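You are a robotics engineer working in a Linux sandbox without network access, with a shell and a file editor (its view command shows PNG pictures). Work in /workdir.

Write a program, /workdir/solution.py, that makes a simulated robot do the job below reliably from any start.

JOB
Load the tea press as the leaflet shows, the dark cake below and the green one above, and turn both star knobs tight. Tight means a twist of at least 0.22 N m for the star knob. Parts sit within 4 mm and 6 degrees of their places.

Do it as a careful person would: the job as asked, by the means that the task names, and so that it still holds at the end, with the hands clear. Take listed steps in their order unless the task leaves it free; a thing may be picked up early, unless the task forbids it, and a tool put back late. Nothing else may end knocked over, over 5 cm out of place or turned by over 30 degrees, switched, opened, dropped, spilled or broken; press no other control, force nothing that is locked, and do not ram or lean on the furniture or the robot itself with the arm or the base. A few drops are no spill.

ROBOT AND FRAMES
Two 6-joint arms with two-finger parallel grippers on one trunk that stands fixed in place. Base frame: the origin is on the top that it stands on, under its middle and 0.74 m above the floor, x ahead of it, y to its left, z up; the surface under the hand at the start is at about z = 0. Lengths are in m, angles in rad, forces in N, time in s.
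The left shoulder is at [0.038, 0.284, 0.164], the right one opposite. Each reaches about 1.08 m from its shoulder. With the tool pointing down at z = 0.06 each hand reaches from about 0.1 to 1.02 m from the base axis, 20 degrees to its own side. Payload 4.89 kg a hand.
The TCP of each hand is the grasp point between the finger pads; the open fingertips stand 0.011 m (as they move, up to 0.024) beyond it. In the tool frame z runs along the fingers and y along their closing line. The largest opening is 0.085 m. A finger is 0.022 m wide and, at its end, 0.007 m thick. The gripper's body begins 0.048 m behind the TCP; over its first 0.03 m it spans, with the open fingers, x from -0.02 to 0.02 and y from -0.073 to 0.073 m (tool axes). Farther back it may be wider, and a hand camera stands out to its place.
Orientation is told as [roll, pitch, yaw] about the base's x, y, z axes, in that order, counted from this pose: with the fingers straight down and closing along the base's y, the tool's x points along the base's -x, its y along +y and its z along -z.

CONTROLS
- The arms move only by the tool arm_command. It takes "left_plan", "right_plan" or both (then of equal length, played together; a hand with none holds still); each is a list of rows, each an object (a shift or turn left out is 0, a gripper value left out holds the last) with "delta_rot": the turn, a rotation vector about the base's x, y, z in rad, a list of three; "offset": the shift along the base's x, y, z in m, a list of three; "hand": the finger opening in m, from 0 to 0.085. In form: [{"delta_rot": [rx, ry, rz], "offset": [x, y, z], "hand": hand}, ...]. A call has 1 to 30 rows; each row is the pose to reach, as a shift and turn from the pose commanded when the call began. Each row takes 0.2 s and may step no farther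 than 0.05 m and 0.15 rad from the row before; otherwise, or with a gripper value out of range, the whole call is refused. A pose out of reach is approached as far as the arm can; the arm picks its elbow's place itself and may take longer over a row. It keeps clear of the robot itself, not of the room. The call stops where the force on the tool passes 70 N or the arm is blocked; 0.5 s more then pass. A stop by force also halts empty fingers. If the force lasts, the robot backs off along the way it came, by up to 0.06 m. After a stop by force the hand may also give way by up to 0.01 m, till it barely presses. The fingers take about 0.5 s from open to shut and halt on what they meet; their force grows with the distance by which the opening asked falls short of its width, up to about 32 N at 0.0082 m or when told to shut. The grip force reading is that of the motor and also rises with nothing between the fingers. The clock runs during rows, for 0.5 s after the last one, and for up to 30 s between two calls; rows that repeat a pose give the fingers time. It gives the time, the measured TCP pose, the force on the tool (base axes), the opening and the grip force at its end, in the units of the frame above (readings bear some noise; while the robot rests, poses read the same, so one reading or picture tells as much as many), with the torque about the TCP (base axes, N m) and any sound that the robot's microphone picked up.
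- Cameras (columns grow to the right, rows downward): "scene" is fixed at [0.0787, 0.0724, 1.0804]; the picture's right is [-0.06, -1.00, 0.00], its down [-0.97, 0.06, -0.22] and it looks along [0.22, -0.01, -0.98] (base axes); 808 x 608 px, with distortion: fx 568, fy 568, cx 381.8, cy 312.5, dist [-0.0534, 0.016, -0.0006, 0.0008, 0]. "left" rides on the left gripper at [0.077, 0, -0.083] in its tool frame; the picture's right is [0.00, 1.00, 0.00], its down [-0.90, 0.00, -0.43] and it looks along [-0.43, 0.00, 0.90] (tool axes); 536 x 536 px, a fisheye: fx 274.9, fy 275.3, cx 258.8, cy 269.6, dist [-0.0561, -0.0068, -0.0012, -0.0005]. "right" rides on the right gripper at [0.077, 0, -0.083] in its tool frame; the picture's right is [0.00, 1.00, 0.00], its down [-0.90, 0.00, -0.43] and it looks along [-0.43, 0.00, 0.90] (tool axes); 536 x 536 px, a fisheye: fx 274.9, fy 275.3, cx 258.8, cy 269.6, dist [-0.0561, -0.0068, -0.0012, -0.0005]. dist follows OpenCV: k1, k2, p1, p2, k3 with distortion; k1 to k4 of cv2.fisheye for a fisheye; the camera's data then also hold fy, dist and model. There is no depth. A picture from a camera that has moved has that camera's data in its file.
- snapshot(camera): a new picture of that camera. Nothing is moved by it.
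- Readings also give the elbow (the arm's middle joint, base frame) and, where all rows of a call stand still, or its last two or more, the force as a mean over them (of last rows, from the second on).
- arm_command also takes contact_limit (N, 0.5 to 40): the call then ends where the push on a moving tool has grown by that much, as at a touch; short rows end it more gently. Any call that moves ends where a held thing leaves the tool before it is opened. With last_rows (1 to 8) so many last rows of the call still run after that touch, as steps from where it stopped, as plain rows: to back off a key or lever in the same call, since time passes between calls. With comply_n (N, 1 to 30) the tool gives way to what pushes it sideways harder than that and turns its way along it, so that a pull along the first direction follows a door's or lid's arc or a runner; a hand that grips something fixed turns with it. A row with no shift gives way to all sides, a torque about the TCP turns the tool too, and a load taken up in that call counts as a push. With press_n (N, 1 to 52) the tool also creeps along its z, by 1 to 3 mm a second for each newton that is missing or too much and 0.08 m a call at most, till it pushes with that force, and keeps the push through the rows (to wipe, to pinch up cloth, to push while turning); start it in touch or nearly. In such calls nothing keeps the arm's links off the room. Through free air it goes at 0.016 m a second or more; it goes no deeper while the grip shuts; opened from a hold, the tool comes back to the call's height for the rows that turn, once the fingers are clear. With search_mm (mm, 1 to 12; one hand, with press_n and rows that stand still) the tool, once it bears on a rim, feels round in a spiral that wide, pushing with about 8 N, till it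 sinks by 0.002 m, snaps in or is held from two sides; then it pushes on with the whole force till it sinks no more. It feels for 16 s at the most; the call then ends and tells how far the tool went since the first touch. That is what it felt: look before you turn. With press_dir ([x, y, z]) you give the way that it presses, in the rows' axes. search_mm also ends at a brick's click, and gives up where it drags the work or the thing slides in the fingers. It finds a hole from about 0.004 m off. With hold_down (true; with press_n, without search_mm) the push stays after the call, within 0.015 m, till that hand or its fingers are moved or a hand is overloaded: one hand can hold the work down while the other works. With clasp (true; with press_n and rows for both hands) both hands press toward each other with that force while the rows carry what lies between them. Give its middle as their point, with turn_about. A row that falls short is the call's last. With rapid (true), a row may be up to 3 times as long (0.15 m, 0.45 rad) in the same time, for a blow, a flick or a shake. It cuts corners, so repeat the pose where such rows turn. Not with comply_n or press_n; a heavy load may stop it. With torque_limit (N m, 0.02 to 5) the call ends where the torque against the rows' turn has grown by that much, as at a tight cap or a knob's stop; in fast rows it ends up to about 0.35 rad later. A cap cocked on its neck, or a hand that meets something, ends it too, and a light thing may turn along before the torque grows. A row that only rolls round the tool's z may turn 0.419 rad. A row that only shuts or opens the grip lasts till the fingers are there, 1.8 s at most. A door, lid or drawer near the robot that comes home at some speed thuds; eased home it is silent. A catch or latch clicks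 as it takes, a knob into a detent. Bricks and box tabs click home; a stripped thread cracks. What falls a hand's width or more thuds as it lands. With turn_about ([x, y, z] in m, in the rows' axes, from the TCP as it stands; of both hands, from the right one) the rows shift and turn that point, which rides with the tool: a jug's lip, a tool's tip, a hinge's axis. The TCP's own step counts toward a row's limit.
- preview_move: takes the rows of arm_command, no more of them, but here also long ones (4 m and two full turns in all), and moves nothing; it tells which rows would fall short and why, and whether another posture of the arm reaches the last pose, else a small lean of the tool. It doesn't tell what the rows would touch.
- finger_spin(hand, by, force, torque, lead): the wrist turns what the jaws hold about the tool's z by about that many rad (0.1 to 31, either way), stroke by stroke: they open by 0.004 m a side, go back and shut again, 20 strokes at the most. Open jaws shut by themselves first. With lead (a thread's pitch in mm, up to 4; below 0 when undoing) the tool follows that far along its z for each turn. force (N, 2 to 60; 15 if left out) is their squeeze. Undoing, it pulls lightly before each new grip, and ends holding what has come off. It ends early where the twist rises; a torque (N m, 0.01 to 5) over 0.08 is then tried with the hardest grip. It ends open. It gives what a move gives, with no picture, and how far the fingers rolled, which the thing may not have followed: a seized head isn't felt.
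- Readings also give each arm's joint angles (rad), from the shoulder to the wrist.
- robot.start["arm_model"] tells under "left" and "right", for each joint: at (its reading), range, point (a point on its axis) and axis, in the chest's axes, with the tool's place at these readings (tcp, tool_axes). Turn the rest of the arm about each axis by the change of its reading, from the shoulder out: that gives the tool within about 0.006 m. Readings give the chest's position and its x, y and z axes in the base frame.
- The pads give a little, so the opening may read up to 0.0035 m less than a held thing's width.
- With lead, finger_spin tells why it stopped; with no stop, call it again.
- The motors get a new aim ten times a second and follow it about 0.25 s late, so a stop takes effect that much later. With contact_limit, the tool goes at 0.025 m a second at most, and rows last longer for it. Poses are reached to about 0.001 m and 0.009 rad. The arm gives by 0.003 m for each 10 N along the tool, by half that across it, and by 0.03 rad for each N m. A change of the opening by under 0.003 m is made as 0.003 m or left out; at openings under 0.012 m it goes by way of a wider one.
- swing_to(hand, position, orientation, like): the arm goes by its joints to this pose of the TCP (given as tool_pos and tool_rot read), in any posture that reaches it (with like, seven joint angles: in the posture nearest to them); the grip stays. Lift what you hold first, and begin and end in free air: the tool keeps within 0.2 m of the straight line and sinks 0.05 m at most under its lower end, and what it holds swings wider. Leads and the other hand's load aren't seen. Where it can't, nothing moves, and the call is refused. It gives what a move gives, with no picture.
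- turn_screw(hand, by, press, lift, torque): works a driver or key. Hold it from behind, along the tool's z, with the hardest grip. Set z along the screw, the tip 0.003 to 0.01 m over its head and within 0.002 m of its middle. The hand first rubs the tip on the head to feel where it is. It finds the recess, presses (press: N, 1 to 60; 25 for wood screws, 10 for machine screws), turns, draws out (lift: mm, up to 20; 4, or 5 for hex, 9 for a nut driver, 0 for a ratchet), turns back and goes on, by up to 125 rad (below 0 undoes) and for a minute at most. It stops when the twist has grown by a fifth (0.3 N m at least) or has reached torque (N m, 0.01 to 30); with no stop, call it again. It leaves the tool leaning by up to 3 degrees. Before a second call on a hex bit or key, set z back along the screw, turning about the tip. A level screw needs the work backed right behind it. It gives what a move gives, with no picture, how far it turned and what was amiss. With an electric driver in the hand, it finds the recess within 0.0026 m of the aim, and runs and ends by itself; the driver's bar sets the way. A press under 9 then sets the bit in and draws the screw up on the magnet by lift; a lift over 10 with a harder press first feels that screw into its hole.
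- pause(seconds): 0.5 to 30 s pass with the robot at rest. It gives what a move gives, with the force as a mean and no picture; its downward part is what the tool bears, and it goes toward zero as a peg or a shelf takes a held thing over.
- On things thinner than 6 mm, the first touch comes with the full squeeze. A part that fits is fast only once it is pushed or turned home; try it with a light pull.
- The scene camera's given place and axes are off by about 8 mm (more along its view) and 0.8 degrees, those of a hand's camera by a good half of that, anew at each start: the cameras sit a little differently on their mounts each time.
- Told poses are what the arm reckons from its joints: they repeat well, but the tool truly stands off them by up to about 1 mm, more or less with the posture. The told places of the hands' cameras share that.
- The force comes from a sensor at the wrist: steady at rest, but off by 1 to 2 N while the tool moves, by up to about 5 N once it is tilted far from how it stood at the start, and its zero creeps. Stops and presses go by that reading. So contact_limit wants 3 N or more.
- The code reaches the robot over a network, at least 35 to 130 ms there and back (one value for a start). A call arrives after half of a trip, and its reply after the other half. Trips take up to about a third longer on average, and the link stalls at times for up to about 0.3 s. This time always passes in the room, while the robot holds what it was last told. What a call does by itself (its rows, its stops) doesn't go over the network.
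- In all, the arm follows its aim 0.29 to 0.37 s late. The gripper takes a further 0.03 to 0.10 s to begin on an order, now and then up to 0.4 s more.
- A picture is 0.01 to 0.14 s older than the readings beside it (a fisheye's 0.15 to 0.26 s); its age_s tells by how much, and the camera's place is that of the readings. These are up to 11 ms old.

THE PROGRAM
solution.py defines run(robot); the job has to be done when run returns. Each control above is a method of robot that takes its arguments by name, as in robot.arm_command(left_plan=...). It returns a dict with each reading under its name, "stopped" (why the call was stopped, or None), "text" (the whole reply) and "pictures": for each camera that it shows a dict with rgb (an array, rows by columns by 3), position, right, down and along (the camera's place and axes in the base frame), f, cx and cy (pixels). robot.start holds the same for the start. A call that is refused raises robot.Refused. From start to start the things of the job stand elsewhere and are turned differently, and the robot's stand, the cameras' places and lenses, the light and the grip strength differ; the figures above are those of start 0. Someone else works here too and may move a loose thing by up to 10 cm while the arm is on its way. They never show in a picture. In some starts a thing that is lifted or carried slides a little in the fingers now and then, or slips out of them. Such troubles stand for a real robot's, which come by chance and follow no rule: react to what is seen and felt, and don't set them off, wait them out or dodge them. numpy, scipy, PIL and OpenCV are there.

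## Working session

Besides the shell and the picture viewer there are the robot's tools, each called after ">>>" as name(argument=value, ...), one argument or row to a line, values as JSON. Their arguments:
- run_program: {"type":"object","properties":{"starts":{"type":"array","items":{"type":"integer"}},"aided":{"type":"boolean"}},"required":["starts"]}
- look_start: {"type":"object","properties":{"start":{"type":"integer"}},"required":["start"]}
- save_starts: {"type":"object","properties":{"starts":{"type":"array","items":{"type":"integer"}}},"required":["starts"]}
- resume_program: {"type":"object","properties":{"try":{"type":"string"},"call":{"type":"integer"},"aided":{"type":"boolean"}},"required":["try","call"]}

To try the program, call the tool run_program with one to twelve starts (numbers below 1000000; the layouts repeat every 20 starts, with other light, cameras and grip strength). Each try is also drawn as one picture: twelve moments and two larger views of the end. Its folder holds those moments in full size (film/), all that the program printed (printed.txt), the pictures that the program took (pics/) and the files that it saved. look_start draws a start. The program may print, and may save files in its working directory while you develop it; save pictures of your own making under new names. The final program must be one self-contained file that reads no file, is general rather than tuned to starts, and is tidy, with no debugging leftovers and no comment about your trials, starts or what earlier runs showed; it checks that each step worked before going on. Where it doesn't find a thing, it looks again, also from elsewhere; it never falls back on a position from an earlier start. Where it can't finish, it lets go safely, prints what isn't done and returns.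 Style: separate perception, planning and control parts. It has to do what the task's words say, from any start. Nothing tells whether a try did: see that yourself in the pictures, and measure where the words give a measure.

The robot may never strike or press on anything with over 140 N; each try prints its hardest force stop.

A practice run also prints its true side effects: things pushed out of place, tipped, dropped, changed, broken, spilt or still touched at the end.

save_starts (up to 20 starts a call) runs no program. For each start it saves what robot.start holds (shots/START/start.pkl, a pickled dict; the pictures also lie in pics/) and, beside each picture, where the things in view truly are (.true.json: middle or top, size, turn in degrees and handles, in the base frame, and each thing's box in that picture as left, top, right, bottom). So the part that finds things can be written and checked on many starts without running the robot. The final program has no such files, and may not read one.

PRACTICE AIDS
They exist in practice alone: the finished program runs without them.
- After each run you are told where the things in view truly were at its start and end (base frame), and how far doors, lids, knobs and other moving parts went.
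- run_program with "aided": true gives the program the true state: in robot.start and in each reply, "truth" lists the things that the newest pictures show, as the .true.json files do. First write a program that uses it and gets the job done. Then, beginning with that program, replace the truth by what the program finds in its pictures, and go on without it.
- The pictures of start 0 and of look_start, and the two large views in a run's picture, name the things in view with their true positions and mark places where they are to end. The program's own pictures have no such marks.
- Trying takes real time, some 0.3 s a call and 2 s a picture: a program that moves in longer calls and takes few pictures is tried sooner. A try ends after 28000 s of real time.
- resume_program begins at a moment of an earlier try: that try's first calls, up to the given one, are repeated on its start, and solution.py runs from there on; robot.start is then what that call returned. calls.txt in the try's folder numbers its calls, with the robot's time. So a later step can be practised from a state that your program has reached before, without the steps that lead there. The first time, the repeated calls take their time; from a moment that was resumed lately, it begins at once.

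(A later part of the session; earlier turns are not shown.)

View /workdir/runs/045_start22421/film.png

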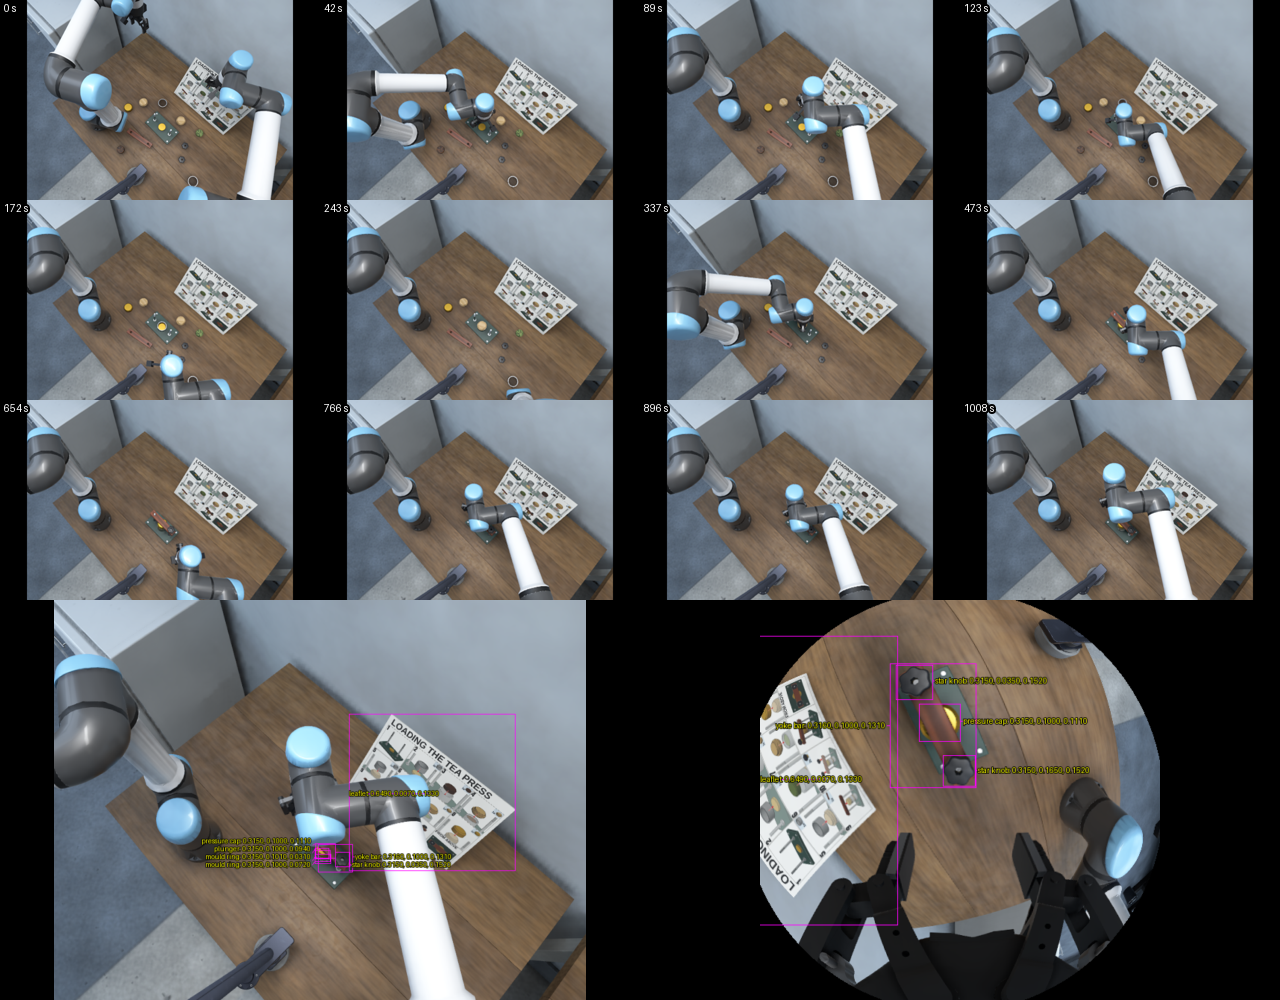

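```bash
cd /workdir && cp solution.py dev/final_v2.py && cp -r src dev/src_v5 && sed -n 1,400p src/e_job.py
```

```text
# ---------------------------------------------------------------------------
# The job
# ---------------------------------------------------------------------------

TRUSTED, FOUND = 0.5, 0.45      # the least trust in a part that stands upright, and in one that was hunted
MOST_MISFIT = 0.5               # pixels, of a calibrated camera
TIGHT = 0.35                    # N m: the twist that each knob has to stand, with a margin on 0.22
ATTEMPTS, TAKES = 6, 8          # for each step, and for each taking within it


class Job:
    """The steps of the job, each of which checks its own result."""

    def __init__(self, robot):
        self.robot = robot
        self.arms = [Arm(robot, "left"), Arm(robot, "right")]
        self.room = Room([arm.swing for arm in self.arms])
        self.lost_at = None             # where the part that is wanted next was last seen or felt
        self.troubled = False           # whether the present step has gone wrong before
        self.offset = np.zeros(2)       # of the top of the stack from the press's axis
        self.knobs = {}                 # the knob on each rod

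    # -- Getting about

    def balls(self, arm):
        balls = hand_balls(max(arm.opening, 0.06))
        return balls if arm.held is None else np.vstack([balls, part_balls(arm.held)])

    def route(self, arm, goal, floor):
        if self.room.leaflet is None:
            floor = OVER_ALL
        return plan_route(self.room, arm.swing, arm.aimed(), goal, self.balls(arm), floor)

    def travel(self, goal, floor=0.12, **options):
        self.arm.move(*self.route(self.arm, goal, floor), **options)

    def park(self, arm):
        parked = arm.swing.parked()
        if gap(arm.pose, parked) > 0.05:
            arm.move(*self.route(arm, parked, OVER_ALL), hold=0)

    def use(self, arm):
        """Make this the working arm."""
        for other in self.arms:
            if other is not arm:
                self.park(other)
        self.arm = arm

    # -- Looking

    def look_from(self, pose):
        """A view from this pose of the working hand, or None if it can't get there."""
        arm = self.arm
        pose = arm.swing.unwound(pose)
        clearance = self.room.clearance(arm.swing, pose[None], hand_balls(FULL_OPENING), self.room.solids())[0]
        route = self.route(arm, pose, min(pose[Z], OVER_PRESS))
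        if not (arm.swing.reaches(pose) and clearance > 0.01 and arm.can_follow(route)):
            return None
        arm.move(*route, hand=FULL_OPENING)
        return arm.look()

    def sweep(self, places):
        """Views from poses given for the left hand and mirrored for the right."""
        side = self.arm.swing.side
        return list(filter(None, (self.look_from(pose_of(x, side * y, z, side * yaw)) for x, y, z, yaw in places)))

    def survey(self):
        """Find the press, the leaflet and the parts, and calibrate both hands' cameras."""
        room = self.room
        pictures = self.robot.start["pictures"]
        wide = [View(pictures[arm.name]) for arm in self.arms]
        taken = []
        for arm in self.arms:
            self.use(arm)
            views = self.sweep([(0.42, 0.3, OVER_ALL, 0.0), (0.4, 0.03, OVER_ALL, 0.0), (0.2, 0.12, OVER_ALL, -1.57)])
            if room.press is None:
                room.press = find_press(views)
            if room.press is None:
                views += self.sweep([(0.28, y, OVER_ALL, 0.0) for y in (0.25, 0.0, -0.25)])
                room.press = find_press(views + [View(pictures["scene"])])
            if room.press is None:
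                raise Failure("the press was not found")
            wide += views
            room.leaflet, room.wall = find_leaflet(wide), find_table_end(wide) + 0.02
            self.calibrate_camera()
            arm.table = np.median([view.table for view in views], 0)
            for view in views:
                view.correct(arm.correction)
            taken += views
        room.leaflet = find_leaflet(wide)
        for view in taken:
            self.note(view)

    def calibrate_camera(self):
        """Look at the empty press from afar, then from close by, and fit the camera's mounting to it."""
        arm, room, views = self.arm, self.room, []

        def fits_with(places):
            views.extend(filter(None, (self.look_from(pose_of(*room.press[:2]) + pose_of(*place)) for place in places)))
            if len(views) < 4:
                return False
            arm.press, arm.correction, error = calibrate(views, room.press, arm.correction)
            self.report("calibrated", len(views), arm.press[:2] - room.press[:2], arm.correction, error)
            return error < MOST_MISFIT

        for low, high, turn in ((0.19, 0.29, 0.0), (0.22, 0.33, 0.5)):
            if fits_with([(0.03, 0, high, turn), (0.03, -0.06, low, turn), (0.03, 0.06, low, turn),
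                          (0, 0, low, turn - 1.4), (0, 0, low, turn + 1.4)]):
                room.press = arm.press
                yaws = wrap(room.press[YAW] + np.pi / 4, np.pi / 2) + np.arange(-2, 3) * np.pi / 2
                yaws = sorted(yaws, key=lambda yaw: abs(yaw - arm.swing.bearing(room.press)))[:3]
                if fits_with([(0, 0, 0.075, yaw) for yaw in sorted(yaws, reverse=True)]):
                    return
        raise Failure(f"the {arm.name} camera could not be calibrated on the press")

    def note(self, view, area=WORK_AREA, expected=None):
        """Bring the list of loose parts up to date with a view; less is asked of one that is expected."""
        room = self.room

        def in_view(part):
            sight = part.pose[:3] - view.position
            rim = to_outer(part.pose, part.kind.edges[:, :3])
            return (np.hypot(*sight[:2]) < min(-0.9 * sight[2], 0.15) and view.shows(rim).all()
                    and not room.hides(view.position, part, view.fingers + (0, 0, 0, 0.01)))

        def trusted(part):
            foreseen = expected is not None and part.kind is expected.kind and gap(part.pose, expected.pose) < 0.015
            least = 0.6 * TRUSTED if foreseen else max(TRUSTED, room.mistrust(part))
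            return part.trust > least and not room.hides(view.position, part, view.fingers)

        parts = find_parts(view, area) + ([fit_part(view, expected.kind, expected.pose, 0.008)] if expected else [])
        room.note(list(filter(trusted, parts)), in_view)

    def views_round(self, place):
        """Views of a place from three sides, by the first hand that can take them."""
        for arm in sorted(self.arms, key=lambda arm: (arm.swing.polar(place)[0] > 0.8, arm is not self.arm)):
            turns = sorted((-1.8, 0.0, 1.8), reverse=bool(arm.pose[YAW] > arm.swing.bearing(place)))
            plans = [plan_views(self.room, arm.swing, place, turn) for turn in turns]
            if all(len(poses) for poses in plans):
                self.use(arm)
                views = [view for poses in plans for view in islice(filter(None, map(self.look_from, poses)), 1)]
                if len(views) > 1:
                    return views
        return []

    def hunt(self, views, kind, known):
        """A search in these views for a part that is not among the known ones."""
        solids = self.room.robot + self.room.fixed() + [solid_of(part) for part in known]
        twins = [ball for part in (*known, *self.knobs.values()) if part.kind is kind for ball in part_balls(part)]
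        return Hunt(views, kind, partial(self.room.distance, solids=solids), twins)

    def identify(self, kind, views, place, known):
        """The part of a kind, other than the known ones, that the views show round a place; or None."""
        room = self.room
        for view in views:
            self.note(view)
        fresh = [part for part in room.parts if part.kind is kind
                 and all(old.kind is not kind or gap(old.pose, part.pose) > 0.02 for old in known)]
        part = next((part for part in fresh if stands_in(views, part)), None)
        if part is None:
            hints = [part.middle for part in fresh[:2]]
            if gap(place, room.press) < 0.1:
                hints.append(np.r_[room.press[:2], room.stack_top + kind.waist])
            part = self.hunt(views, kind, known).find(area_round(place, 0.25), hints)
        if kind is CAP and part is not None and part.flat:
            return part.laid_flat(cap_overturned(views, part))
        return part

    def examine(self, kind, place):
        """Look for a part that has been near a place and may lie in any way; returns it or None."""
        known, found = list(self.room.parts), None
        for _ in range(3):
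            views = self.views_round(place)
            part = self.identify(kind, views, place, known) if views else None
            if part is None or part.trust < 0.7 * FOUND:
                break
            found = part
            if gap(part.middle, place) < 0.08 or (part.upright and not kind.sided):
                break
            place = part.middle
        if found is None or found.trust < FOUND:
            return None
        self.room.note([found], lambda old: old.kind is kind and overlap(old, found))
        return found if found in self.room.parts else None

    def search(self, kind):
        """The part of a kind to take next: one that was lost, else one that is known, else any on the table."""
        room = self.room
        part = self.lost_at is not None and self.examine(kind, self.lost_at)
        self.lost_at = None
        if part or room.likeliest(kind):
            return part or room.likeliest(kind)
        places = [(0.2, 0.0, 0.24, -1.57), (0.17, -0.2, 0.24, -1.57), (0.36, 0.12, 0.24, 0.0), (0.42, 0.36, 0.24, 0.0),
                  (0.58, 0.45, OVER_ALL, 0.0), (0.58, 0.1, OVER_ALL, 0.0), (0.25, 0.15, 0.24, 2.5)]
        views = []
        for arm in sorted(self.arms, key=lambda arm: arm is not self.arm):
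            self.use(arm)
            for view in (view for place in places for view in self.sweep([place])):
                views.append(view)
                self.note(view)
                if room.likeliest(kind):
                    return room.likeliest(kind)
        for place in self.hunt(views, kind, room.parts).places(WORK_AREA, 4):
            part = self.examine(kind, place) or room.likeliest(kind)
            if part:
                return part
        raise Failure(f"no {kind.name} was found")

    def lose(self, part):
        """No longer rely on where a part was seen."""
        self.room.parts = [other for other in self.room.parts if other is not part]
        self.lost_at = part.middle

    # -- Taking a part

    def reach(self, plan, opening):
        """Bring a hand near the best pose that a plan offers for either arm; returns that pose or None."""
        ways = [(cost - 0.8 * (arm is self.arm), pose, arm) for arm in self.arms for cost, pose in plan(arm)]
        for margin, (_, pose, arm) in product((0.02, 0.0), sorted(ways, key=lambda way: way[0])[:25]):
            self.use(arm)
            route = self.route(arm, backed(pose, LOOK_RISE), 0.09)
            if arm.can_follow(route + [pose], margin):
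                arm.move(*route, hand=opening)
                return pose
        return None

    def take(self, kind):
        """Find a part of this kind, stand it upright if need be, grasp it and lift it."""
        misses = 0
        for _ in range(TAKES):
            part = self.search(kind)
            grasp = None
            if misses < 2 or part.upright:
                grasp = self.reach(lambda arm: plan_grasps(self.room, arm.swing, part, arm.pose), wide_of(kind))
            if grasp is None:
                misses = 0
                self.shove(part)
                continue
            if part.upright:
                part, grasp = self.confirm(part, grasp)
            if part is None:
                continue
            if not self.close_on(part, grasp):
                misses += 1
            elif part.upright and not grasp[PITCH]:
                return
            else:
                self.set_aside()
        raise Failure(f"the {kind.name} could not be taken")

    def confirm(self, part, grasp):
        """Look at a part from just above; returns it and its grasp as they now are, unless it has moved."""
        arm, room, kind = self.arm, self.room, part.kind
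        self.note(arm.look(), area_round(part.pose, 0.2), part)
        seen = min((other for other in room.parts if other.kind is kind and other is not part),
                   key=lambda other: gap(other.pose, part.pose), default=None)
        if seen is None or gap(seen.pose, part.pose) > 0.12:
            self.lose(part)
            room.doubt(part)
            return None, None
        room.parts = [other for other in room.parts if other is not part]
        period = {BAR: np.pi, KNOB: np.pi / 6}.get(kind)
        grasp = grasp_pose(seen, grasp[YAW] + (wrap(seen.pose[YAW] - part.pose[YAW], period) if period else 0.0),
                           grasp[PITCH])
        if (gap(seen.pose, part.pose) > 0.015 or not arm.swing.reaches(grasp)
                or approach_clearance(room, arm.swing, seen, grasp, wide_of(kind)) < LEAST_GAP):
            return None, None
        return seen, grasp

    def close_on(self, part, grasp):
        """Come down on a part, shut the jaws and lift it; returns whether the hand has it."""
        arm, kind = self.arm, part.kind
        arm.settle(backed(grasp, 0.03 if part.upright else 0.06), shift=0.02)
        if not arm.creep(grasp, limit=8.0) and arm.shut_on(kind):
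            if part.upright and not grasp[PITCH]:
                arm.held = self.sight_in_hand(part)
            else:
                arm.held = Part(kind, pose_within(arm.pose, part.pose))
        if arm.held is None:
            self.lose(part)
            arm.let_go(wide_of(kind))
            arm.move(backed(grasp, LOOK_RISE), hold=0)
            return False
        self.room.parts.remove(part)
        arm.move(backed(grasp + pose_of(z=LIFT / 3), LIFT * 2 / 3), hold=0)
        return True

    def sight_in_hand(self, part):
        """Look at the upright part that the jaws have shut on; returns it in the hand's frame, if it is there."""
        arm, kind = self.arm, part.kind
        spin = part.pose[YAW] - arm.pose[YAW] if kind is KNOB else 0.0
        expected = pose_of(*to_inner(arm.pose, part.pose[:3]) * (1, 0, 1), spin=spin)
        view = arm.in_hand(arm.look())
        seen = fit_grasped_part(view, kind, expected)
        shift = seen.pose[X] - expected[X]
        self.report("grasped", shift, seen.trust)
        if abs(shift) > 0.004:
            return None
        arm.grip = Grip(view, seen)
        return Part(kind, expected + pose_of(shift / 2))

    def check_grip(self):
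        """Look how the part now sits in the jaws, and allow for it."""
        arm = self.arm
        slide = arm.grip.slide(arm.in_hand(arm.look()))
        self.report("slide", slide[:3], slide[4:])
        arm.held.pose[Z] += slide[Z]
        if abs(slide[X]) > 0.0015 or abs(slide[PITCH]) > 0.06:
            raise Failure(f"the {arm.held.kind.name} turned in the jaws")

    def set_aside(self):
        """Set the held part down on a free spot of the table, as upright as the hand can."""
        arm, held = self.arm, self.arm.held
        for pose in plan_putting_aside(self.room, arm.swing, held, arm.pose):
            route = self.route(arm, pose + pose_of(z=0.025), 0.08)
            if arm.can_follow(route + [pose], 0.02):
                break
        else:
            raise Failure(f"there is no place to set the {held.kind.name} down")
        arm.move(*route)
        arm.lower(pose[Z] - 0.012)
        self.lost_at = to_outer(arm.pose, held.middle[None])[0]
        arm.let_go(wide_of(held.kind))
        arm.move(backed(arm.aimed() + pose_of(z=0.005), LOOK_RISE), hold=0)

    def shove(self, part):
        """Push over a part that the jaws can't get round, or draw it into the open."""
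        room = self.room
        for spot, shift, from_above in plan_shoves(room, part):
            start = self.reach(lambda arm: plan_touches(room, arm.swing, part, spot, shift), 0.0)
            if start is not None:
                break
        self.lose(part)
        if start is None:
            room.doubt(part)
            raise Failure(f"the {part.kind.name} is out of reach")
        arm = self.arm
        arm.move(backed(start, 0.015), shift=0.02)
        if not arm.creep(start, limit=4.0) and from_above:
            arm.lower(start[Z] - 0.008, limit=4.0)
        arm.slide(shift, press=from_above and (part.kind is not RING or part.on_edge))
        arm.move(backed(arm.aimed(), LOOK_RISE), hold=0)
        if room.encloses(part):
            raise Failure(f"the {part.kind.name} lay askew in the press")

    # -- Putting things right

    def persist(self, step):
        """Do a step; where it goes wrong, free the hand and do it again."""
        for attempt in range(ATTEMPTS):
            self.troubled = attempt > 0
            try:
                if self.troubled:
                    self.free_hand()
                return step()
            except (Failure, self.robot.Refused, ValueError, IndexError, cv2.error) as trouble:
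                self.report("TROUBLE", trouble, self.arm.pose)
                last = str(trouble)
        raise Failure(last)

    def free_hand(self):
        """Set down what the hand still holds, or note where it was lost."""
        arm = self.arm
        if arm.held is not None and not arm.still_holds():
            self.lost_at, arm.held = arm.pose, None
        elif arm.held is None and arm.opening > 0.01:
            arm.let_go(arm.opening + 0.012)
        escapes = plan_escapes(self.room, arm.swing, arm.aimed(), self.balls(arm))
        for pose in islice((pose for pose in escapes if arm.can_follow([pose])), 1):
            if gap(pose, arm.aimed()) > 0.01:
                arm.move(pose, hold=0)
        if arm.held is not None:
            self.set_aside()

    # -- Loading the press

    def bring(self, place, entry, yaws):
        """Carry the held part over a place; returns the hand's pose with its foot just above entry."""
        arm = self.arm
        yaw = plan_setting(self.room, arm.swing, arm.held, np.r_[place, entry - 0.01], yaws, arm.pose)
        self.travel(arm.swing.unwound(hand_pose_for(arm.held, np.r_[place, entry + 0.02], yaw)), floor=0.08)
        self.check_grip()
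        pose = arm.swing.unwound(hand_pose_for(arm.held, np.r_[place, entry + 0.006], yaw))
        arm.settle(pose)
        return pose

    def sight_on_press(self, kind, pose):
        """Look at the press from above; returns the part of this kind that stands at a pose, or None."""
        arm = self.arm
        self.travel(arm.swing.unwound(pose_of(*pose[:2], OVER_PRESS, arm.pose[YAW])), OVER_PRESS, hand=wide_of(kind))
        part = fit_part(arm.look(), kind, pose, 0.004)
        self.report("seated", part.pose[:2] - pose[:2], part.trust)
        return part if part.trust > TRUSTED and (kind in CAKES or gap(part.pose, pose) < 0.004) else None

    def fell_into_place(self, layer):
        """The part of a layer, if after a mishap it looks and feels as if it sits in its place."""
        arm, kind = self.arm, layer.kind
```

```bash
cd /workdir && sed -n 401,900p src/e_job.py
```

```text
        if not (self.troubled and self.sight_on_press(kind, arm.press + pose_of(z=layer.seat))):
            return None
        rim = 0.024 * heading(arm.press[YAW] + np.pi / 2) * (kind is RING)
        top = arm.touch(arm.press[:2] + rim, layer.seat + kind.height, margin=0.025)
        self.report("NOTE felt top", top - layer.seat - kind.height)
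        if abs(top - layer.seat - kind.height) > 0.002:
            return None
        return self.sight_on_press(kind, arm.press + pose_of(z=layer.seat))

    def load(self, layer):
        """Put the next part of the leaflet into the press."""
        part = self.fell_into_place(layer)
        if part is None:
            self.take(layer.kind)
            self.insert(layer)
            part = self.sight_on_press(layer.kind, self.arm.press + pose_of(z=layer.seat))
        if part is None:
            self.lost_at = self.room.press
            raise Failure(f"the {layer.kind.name} is not in its place")
        if layer.kind not in CAKES:
            self.offset = part.pose[:2] - self.arm.press[:2]
        self.room.fitted.append(part)
        self.lost_at = None

    def insert(self, layer):
        """Lower the held part into its place and let it go."""
        arm, kind = self.arm, layer.kind

        def home():
            """The hand's height when the part is seated, or when the fingers round a cake meet the ring."""
            return layer.entry + fingertip(kind.width) if kind in CAKES else layer.seat - arm.held.pose[Z]

        place = arm.press[:2] + (0 if kind is BAR else self.offset / 2)
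        yaws = arm.press[YAW] + np.arange(0, 2 * np.pi - 0.01, np.pi if kind is BAR else np.pi / 12)
        above = self.bring(place, layer.entry, yaws)
        arm.lower(home() - 0.002)
        self.report("lower", kind.name, arm.position[Z] - home(), arm.force)
        if arm.position[Z] > home() + 0.0025:
            self.check_grip()
        if arm.position[Z] > home() + 0.0025:
            arm.feel_for_hole()
            self.report("NOTE felt", arm.position - above[:3], arm.position[Z] - home(), arm.force)
            arm.lower(home() - 0.002)
            self.report("NOTE lower", kind.name, arm.position[Z] - home(), arm.force)
        if arm.position[Z] > home() + 0.0025:
            arm.rise(above[Z] + 0.015)
            raise Failure(f"the {kind.name} did not go in")
        arm.let_go(kind.width + 0.012)
        arm.rise(OVER_PRESS, hand=wide_of(kind))

    # -- The knobs

    def fit_knob(self, side):
        """Have a knob on a rod, and down near the bar."""
        if side not in self.knobs:
            self.start_knob(side)
        self.run_down(side, BAR_TOP + 0.002)

    def start_knob(self, side):
        """Set a knob on a rod and turn it till the thread holds it."""
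        place = self.room.rod(side, self.arm.press)
        knob = self.troubled and self.sight_on_press(KNOB, pose_of(*place, ROD_TOP - 0.001))
        if knob:
            self.grip_knob(side, knob.pose[Z], WRIST_TURN - 0.05)
            self.arm.held = Part(KNOB, pose_of(z=-KNOB.tip - fingertip(KNOB.width)))
        else:
            self.take(KNOB)
            place = self.room.rod(side, self.arm.press)
            above = self.bring(place, ROD_TOP, [self.arm.swing.bearing(place) + WRIST_TURN - 0.05])
            self.arm.lower(above[Z] - 0.012, limit=4.0)
        arm, self.lost_at = self.arm, None
        foot = arm.axes @ arm.held.pose[:3]
        self.report("knob touch", arm.position[Z] + foot[Z], arm.force)
        arm.roll(-5.0, 0.3, press_n=4.0, torque_limit=0.3, turn_about=[foot[X], foot[Y], 0.0])
        self.report("first", arm.position[Z] + foot[Z], arm.force)
        if not arm.stands_pull():
            arm.rise(OVER_PRESS)
            raise Failure("the thread did not take the star knob")
        self.report("pulled", arm.position[Z] + foot[Z], arm.force)
        self.knobs[side] = Part(KNOB, pose_of(*place, arm.position[Z] + foot[Z]))
        self.room.fitted.append(self.knobs[side])
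        arm.let_go(KNOB.width + 0.012)

    def grip_knob(self, side, foot, turn):
        """Grip the knob on a rod, with the wrist turned this far from its middle."""
        arm = self.arm
        place = self.room.rod(side, arm.press)
        pose = pose_of(*place, foot + KNOB.tip + fingertip(KNOB.width), arm.swing.bearing(place) + turn)
        if gap(arm.pose, pose) > 0.01 or arm.opening < KNOB.width:
            arm.rise(OVER_PRESS)
            self.travel(pose_of(*place, OVER_PRESS, pose[YAW]), OVER_PRESS, hand=KNOB.width + 0.012, hold=0)
        elif abs(pose[YAW] - arm.pose[YAW]) > ROW_TURN:
            arm.roll(pose[YAW] - arm.aimed()[YAW])
        arm.settle(pose)
        if not arm.shut_on(KNOB):
            if side in self.knobs:
                self.room.fitted.remove(self.knobs.pop(side))
            self.lost_at = pose
            raise Failure("a knob is not on its rod")

    def run_down(self, side, foot):
        """Turn a knob, stroke by stroke, till its foot is down at this height or it resists."""
        arm, knob = self.arm, self.knobs[side]
        while knob.pose[Z] - foot > 0.00005:
            angle = min((knob.pose[Z] - foot) * 2 * np.pi / THREAD_PITCH, 2 * WRIST_TURN - 0.2)
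            self.grip_knob(side, knob.pose[Z], angle / 2)
            before = arm.pose[YAW]
            stopped = arm.roll(-angle, lead=THREAD_PITCH, torque_limit=0.2)
            knob.pose[Z] -= (before - arm.pose[YAW]) * THREAD_PITCH / (2 * np.pi)
            self.report("stroke", side, angle, stopped, knob.pose[Z], arm.force, arm.torque[Z])
            arm.let_go(KNOB.width + 0.012)
            if stopped:
                return

    def nip(self, side, most):
        """Turn a knob in small steps by an angle at most; returns the angle and the twist reached."""
        arm, knob = self.arm, self.knobs[side]
        self.grip_knob(side, knob.pose[Z], most / 2)
        turned, twist = 0.0, 0.0
        while turned < most and twist < TIGHT:
            step = 0.06 if twist < 0.12 else 0.03
            arm.roll(-step, lead=THREAD_PITCH)
            turned, twist = turned + step, arm.torque[Z]
            self.report("nip", side, turned, twist)
        knob.pose[Z] -= turned * THREAD_PITCH / (2 * np.pi)
        arm.let_go(KNOB.width + 0.012)
        return turned, twist

    def tighten(self):
        """Bring both knobs down level with each other, then tighten them in turns."""
        for side in (-1, 1):
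            self.fit_knob(side)
        arm, room = self.arm, self.room
        seat = arm.touch(arm.press[:2], BAR_TOP)
        if abs(seat - BAR_TOP) > 0.004:
            raise Failure("the yoke bar does not rest on the cap")
        for side, knob in self.knobs.items():
            self.report("touch", seat, knob.pose[Z])
            knob.pose[Z] = arm.touch(room.rod(side, arm.press), knob.pose[Z] + KNOB.height) - KNOB.height
            self.report("touch", seat, knob.pose[Z])
        for side in (1, -1):
            self.run_down(side, seat)
        firm = []
        for side in (-1, 1) * 10:
            turned, twist = self.nip(side, 0.5)
            firm = firm + [twist] if twist >= TIGHT and turned < 0.25 else []
            if len(firm) == 2:
                print(f"The press is loaded; its knobs stand twists of {firm[0]:.2f} and {firm[1]:.2f} N m.")
                return
        raise Failure("the knobs did not come tight")

    def withdraw(self):
        """Leave the hand empty and clear of everything."""
        self.free_hand()
        self.arm.rise(OVER_ALL)


def run(robot):
    job = Job(robot)
    steps = [("finding the press and its parts", job.survey)]
    steps += [(f"putting in the {layer.kind.name}", partial(job.load, layer)) for layer in LAYERS]
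    steps += [("setting a star knob on its rod", partial(job.fit_knob, side)) for side in (-1, 1)]
    steps += [("tightening the knobs", job.tighten)]
    try:
        while steps:
            job.persist(steps[0][1])
            del steps[0]
    except Failure as trouble:
        print(f"Stopped because {trouble}.  Not done:", "; ".join(name for name, _ in steps))
    try:
        job.persist(job.withdraw)
    except Failure as trouble:
        print(f"The hand could not be withdrawn because {trouble}.")
```

```bash
cd /workdir && cat src/d_control.py
```

```text
# ---------------------------------------------------------------------------
# Control
# ---------------------------------------------------------------------------

GIVE = 0.00025      # m for each N along the tool, which the readings don't show


class Arm:
    """One arm: its moves, its readings and its camera."""

    def __init__(self, robot, name):
        self.robot, self.name = robot, name
        self.swing = Swing(robot.start["arm_model"][name]["point"][0])
        self.read(robot.start)
        self.aim = self.position, self.axes
        self.held = None                # a Part, with its pose in the hand's frame
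        self.grip = None
        self.asked = self.least = FULL_OPENING      # the opening last asked for; the least while a part is held
        self.press = None               # the pose of the press as this arm reckons it
        self.correction, self.table = np.zeros(6), None
        view = View(robot.start["pictures"][name]).inside(self.position, self.axes)
        self.mount = view.position, view.axes

    def read(self, reply):
        self.position, rotation, self.force, self.torque, self.opening = (
            np.array(reply[f"{self.name}_{key}"], float)
            for key in ("tool_pos", "tool_rot", "force", "wrist_torque", "opening"))
        self.axes = Rotation.from_euler("xyz", rotation).as_matrix()
        self.pose = self.swing.unwound(pose_of(*self.position, rotation[2], rotation[1]))

    def look(self):
        picture = self.robot.snapshot(camera=self.name)["pictures"][self.name]
        fingers = hand_balls(self.opening)[:-7]
        fingers[:, :3] = to_outer(self.pose, fingers[:, :3])
        return View(picture, self.correction, self.table, fingers)

    def in_hand(self, view):
        """A view of this arm's camera, told in the hand's frame."""
        axes = view.told[1] @ self.mount[1].T
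        return view.inside(view.told[0] - axes @ self.mount[0], axes)

    def rows(self, poses):
        """Poses as shifts and turns from the one commanded; turns run on past half a circle."""
        rows, last = [], np.zeros(3)
        for pose in poses:
            turn = Rotation.from_matrix(axes_of(pose) @ self.aim[1].T).as_rotvec()
            other = turn * (1 - 2 * np.pi / max(np.linalg.norm(turn), 1e-9))
            last = min(turn, other, key=lambda option: np.linalg.norm(option - last))
            rows.append({"offset": (pose[:3] - self.aim[0]).tolist(), "delta_rot": last.tolist()})
        return rows

    def command(self, rows, **options):
        """Play rows; returns why they were stopped, or None."""
        reply = self.robot.arm_command(**{f"{self.name}_plan": rows}, **options)
        self.read(reply)
        self.asked = rows[0].get("hand", self.asked)
        position = self.aim[0] + rows[-1].get("offset", 0)
        axes = Rotation.from_rotvec(rows[-1].get("delta_rot", np.zeros(3))).as_matrix() @ self.aim[1]
        astray = (np.linalg.norm(position - self.position) > 0.008
                  or Rotation.from_matrix(axes @ self.axes.T).magnitude() > 0.08)
        own_way = reply["stopped"] or astray or "press_n" in options
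        self.aim = (self.position, self.axes) if own_way else (position, axes)
        if self.held is not None and self.opening < self.least:
            raise Failure(f"the {self.held.kind.name} slipped from the jaws")
        return reply["stopped"] or ("fell short" if astray else None)

    def aimed(self):
        """The commanded pose."""
        _, pitch, yaw = Rotation.from_matrix(self.aim[1]).as_euler("xyz")
        return self.swing.unwound(pose_of(*self.aim[0], yaw, pitch))

    def follow(self, poses, shift=ROW_SHIFT, hand=None, hold=2, **options):
        """Go through poses in straight rows; returns why it was stopped, or None."""
        steps = [self.aimed()]
        for pose in poses:
            change = pose - steps[-1]
            count = int(np.ceil(max(np.linalg.norm(change[:3]) / shift, np.linalg.norm(change[3:]) / ROW_TURN) - 1e-3))
            steps += [steps[-1] + change * (k + 1) / count for k in range(count)]
        steps = steps[1:] + steps[-1:] * max(hold, len(steps) == 1)
        for first in range(0, len(steps), 28):
            rows = self.rows(steps[first:first + 28])
            if hand is not None:
                rows[0]["hand"] = hand
            stopped = self.command(rows, **options)
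            if stopped:
                return stopped
        return None

    def move(self, *poses, **options):
        stopped = self.follow(poses, **options)
        if stopped == "fell short" and np.linalg.norm(self.position - poses[-1][:3]) < 0.03:
            stopped = self.follow(poses[-1:])
        if stopped:
            raise Failure(f"the {self.name} arm did not arrive ({stopped})")

    def settle(self, pose, **options):
        """Move to a pose nearby and take out what the arm is still off it."""
        self.move(pose, **options)
        for _ in range(2):
            turn = Rotation.from_matrix(self.axes @ self.aim[1].T).magnitude()
            if np.linalg.norm(self.position - pose[:3]) < 0.0004 and turn < 0.006:
                break
            self.aim = self.position, self.axes
            self.move(pose)

    def rise(self, height, **options):
        pose = self.aimed()
        pose[Z] = max(pose[Z], height)
        self.move(pose, hold=0, **options)

    def creep(self, goal, limit=6.0):
        """Go slowly toward a pose till something is touched; returns whether it was."""
        return self.follow([goal], shift=0.004, hold=0, contact_limit=limit) is not None

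    def lower(self, lowest, limit=6.0):
        """Go straight down till something is touched; returns whether it was."""
        goal = self.aimed()
        goal[Z] = lowest
        return self.creep(goal, limit)

    def feel_for_hole(self):
        """Press the held part lightly on the rim that it bears on, and circle till it sinks in."""
        self.command([{}] * 2, press_n=8.0, search_mm=4.0)

    def slide(self, shift, press):
        """Shift slowly along the table, pressing down on what is under the fingertips if asked."""
        rows = [{"offset": (shift * share).tolist()} for share in np.linspace(0, 1, 13)]
        self.command(rows, **({"press_n": 6.0, "press_dir": [0, 0, -1]} if press else {"contact_limit": 10.0}))

    def shut_on(self, kind):
        """Shut the jaws, less hard on a cake; returns whether they stop on such a part."""
        self.command([{"hand": kind.width - 0.006 if kind in CAKES else 0.0}])
        self.least = self.opening - 0.0035
        return -0.004 < self.opening - kind.width < 0.005

    def still_holds(self):
        """Whether the jaws, given time to shut, still stop on something."""
        self.least = -np.inf
        self.command([{}] * 3)
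        self.least = self.opening - 0.0035
        return self.opening > self.asked + 0.003

    def stands_pull(self):
        """Whether what the jaws hold stays where it is under a light pull."""
        height = self.position[Z]
        self.command([{"offset": [0, 0, 0.005]}] * 3)
        fast = self.position[Z] < height + 0.0015
        self.command([{"offset": [0, 0, -0.004]}])
        return fast

    def let_go(self, opening):
        self.held = None
        self.command([{"hand": float(min(opening, FULL_OPENING))}])

    def can_follow(self, poses, margin=0.0):
        """Whether the robot would get through these poses, and a margin round the last, without meeting itself."""
        round_last = [poses[-1] + pose_of(*margin * heading(k * np.pi / 2), 3 * margin * (k % 2)) for k in range(4)]
        rows = self.rows(list(poses) + round_last)
        rows = rows[:-5:1 + len(rows) // 25] + rows[-5:]
        return "fall short" not in self.robot.preview_move(**{f"{self.name}_plan": rows})["text"]

    def roll(self, angle, step=ROW_ROLL, lead=0.0, **options):
        """Turn about the upright through the TCP, sinking by lead for each clockwise turn."""
        count = int(np.ceil(abs(angle) / step))
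        turns = angle * np.arange(1, count + 1) / count
        rows = [{"delta_rot": [0, 0, turn], "offset": [0, 0, lead * turn / (2 * np.pi)]} for turn in turns.tolist()]
        return self.command(rows, **options)

    def touch(self, place, height, margin=0.008):
        """Feel with the shut fingertips for a top within a margin of this height; returns its height."""
        bearing = self.swing.bearing(place)
        between_rods = bearing + wrap(self.press[YAW] + np.pi / 4 - bearing, np.pi / 2)
        pose = pose_of(*place, height + fingertip(0.0) + margin, between_rods)
        self.rise(OVER_PRESS)
        self.move(pose_of(*place, OVER_PRESS, pose[YAW]), hand=0.0, hold=0)
        self.move(pose, hold=1)
        if self.lower(pose[Z] - margin - 0.008, limit=4.0):
            self.command([{}] * 4, press_n=5.0)
        return self.position[Z] - fingertip(0.0) + 5.0 * GIVE
```

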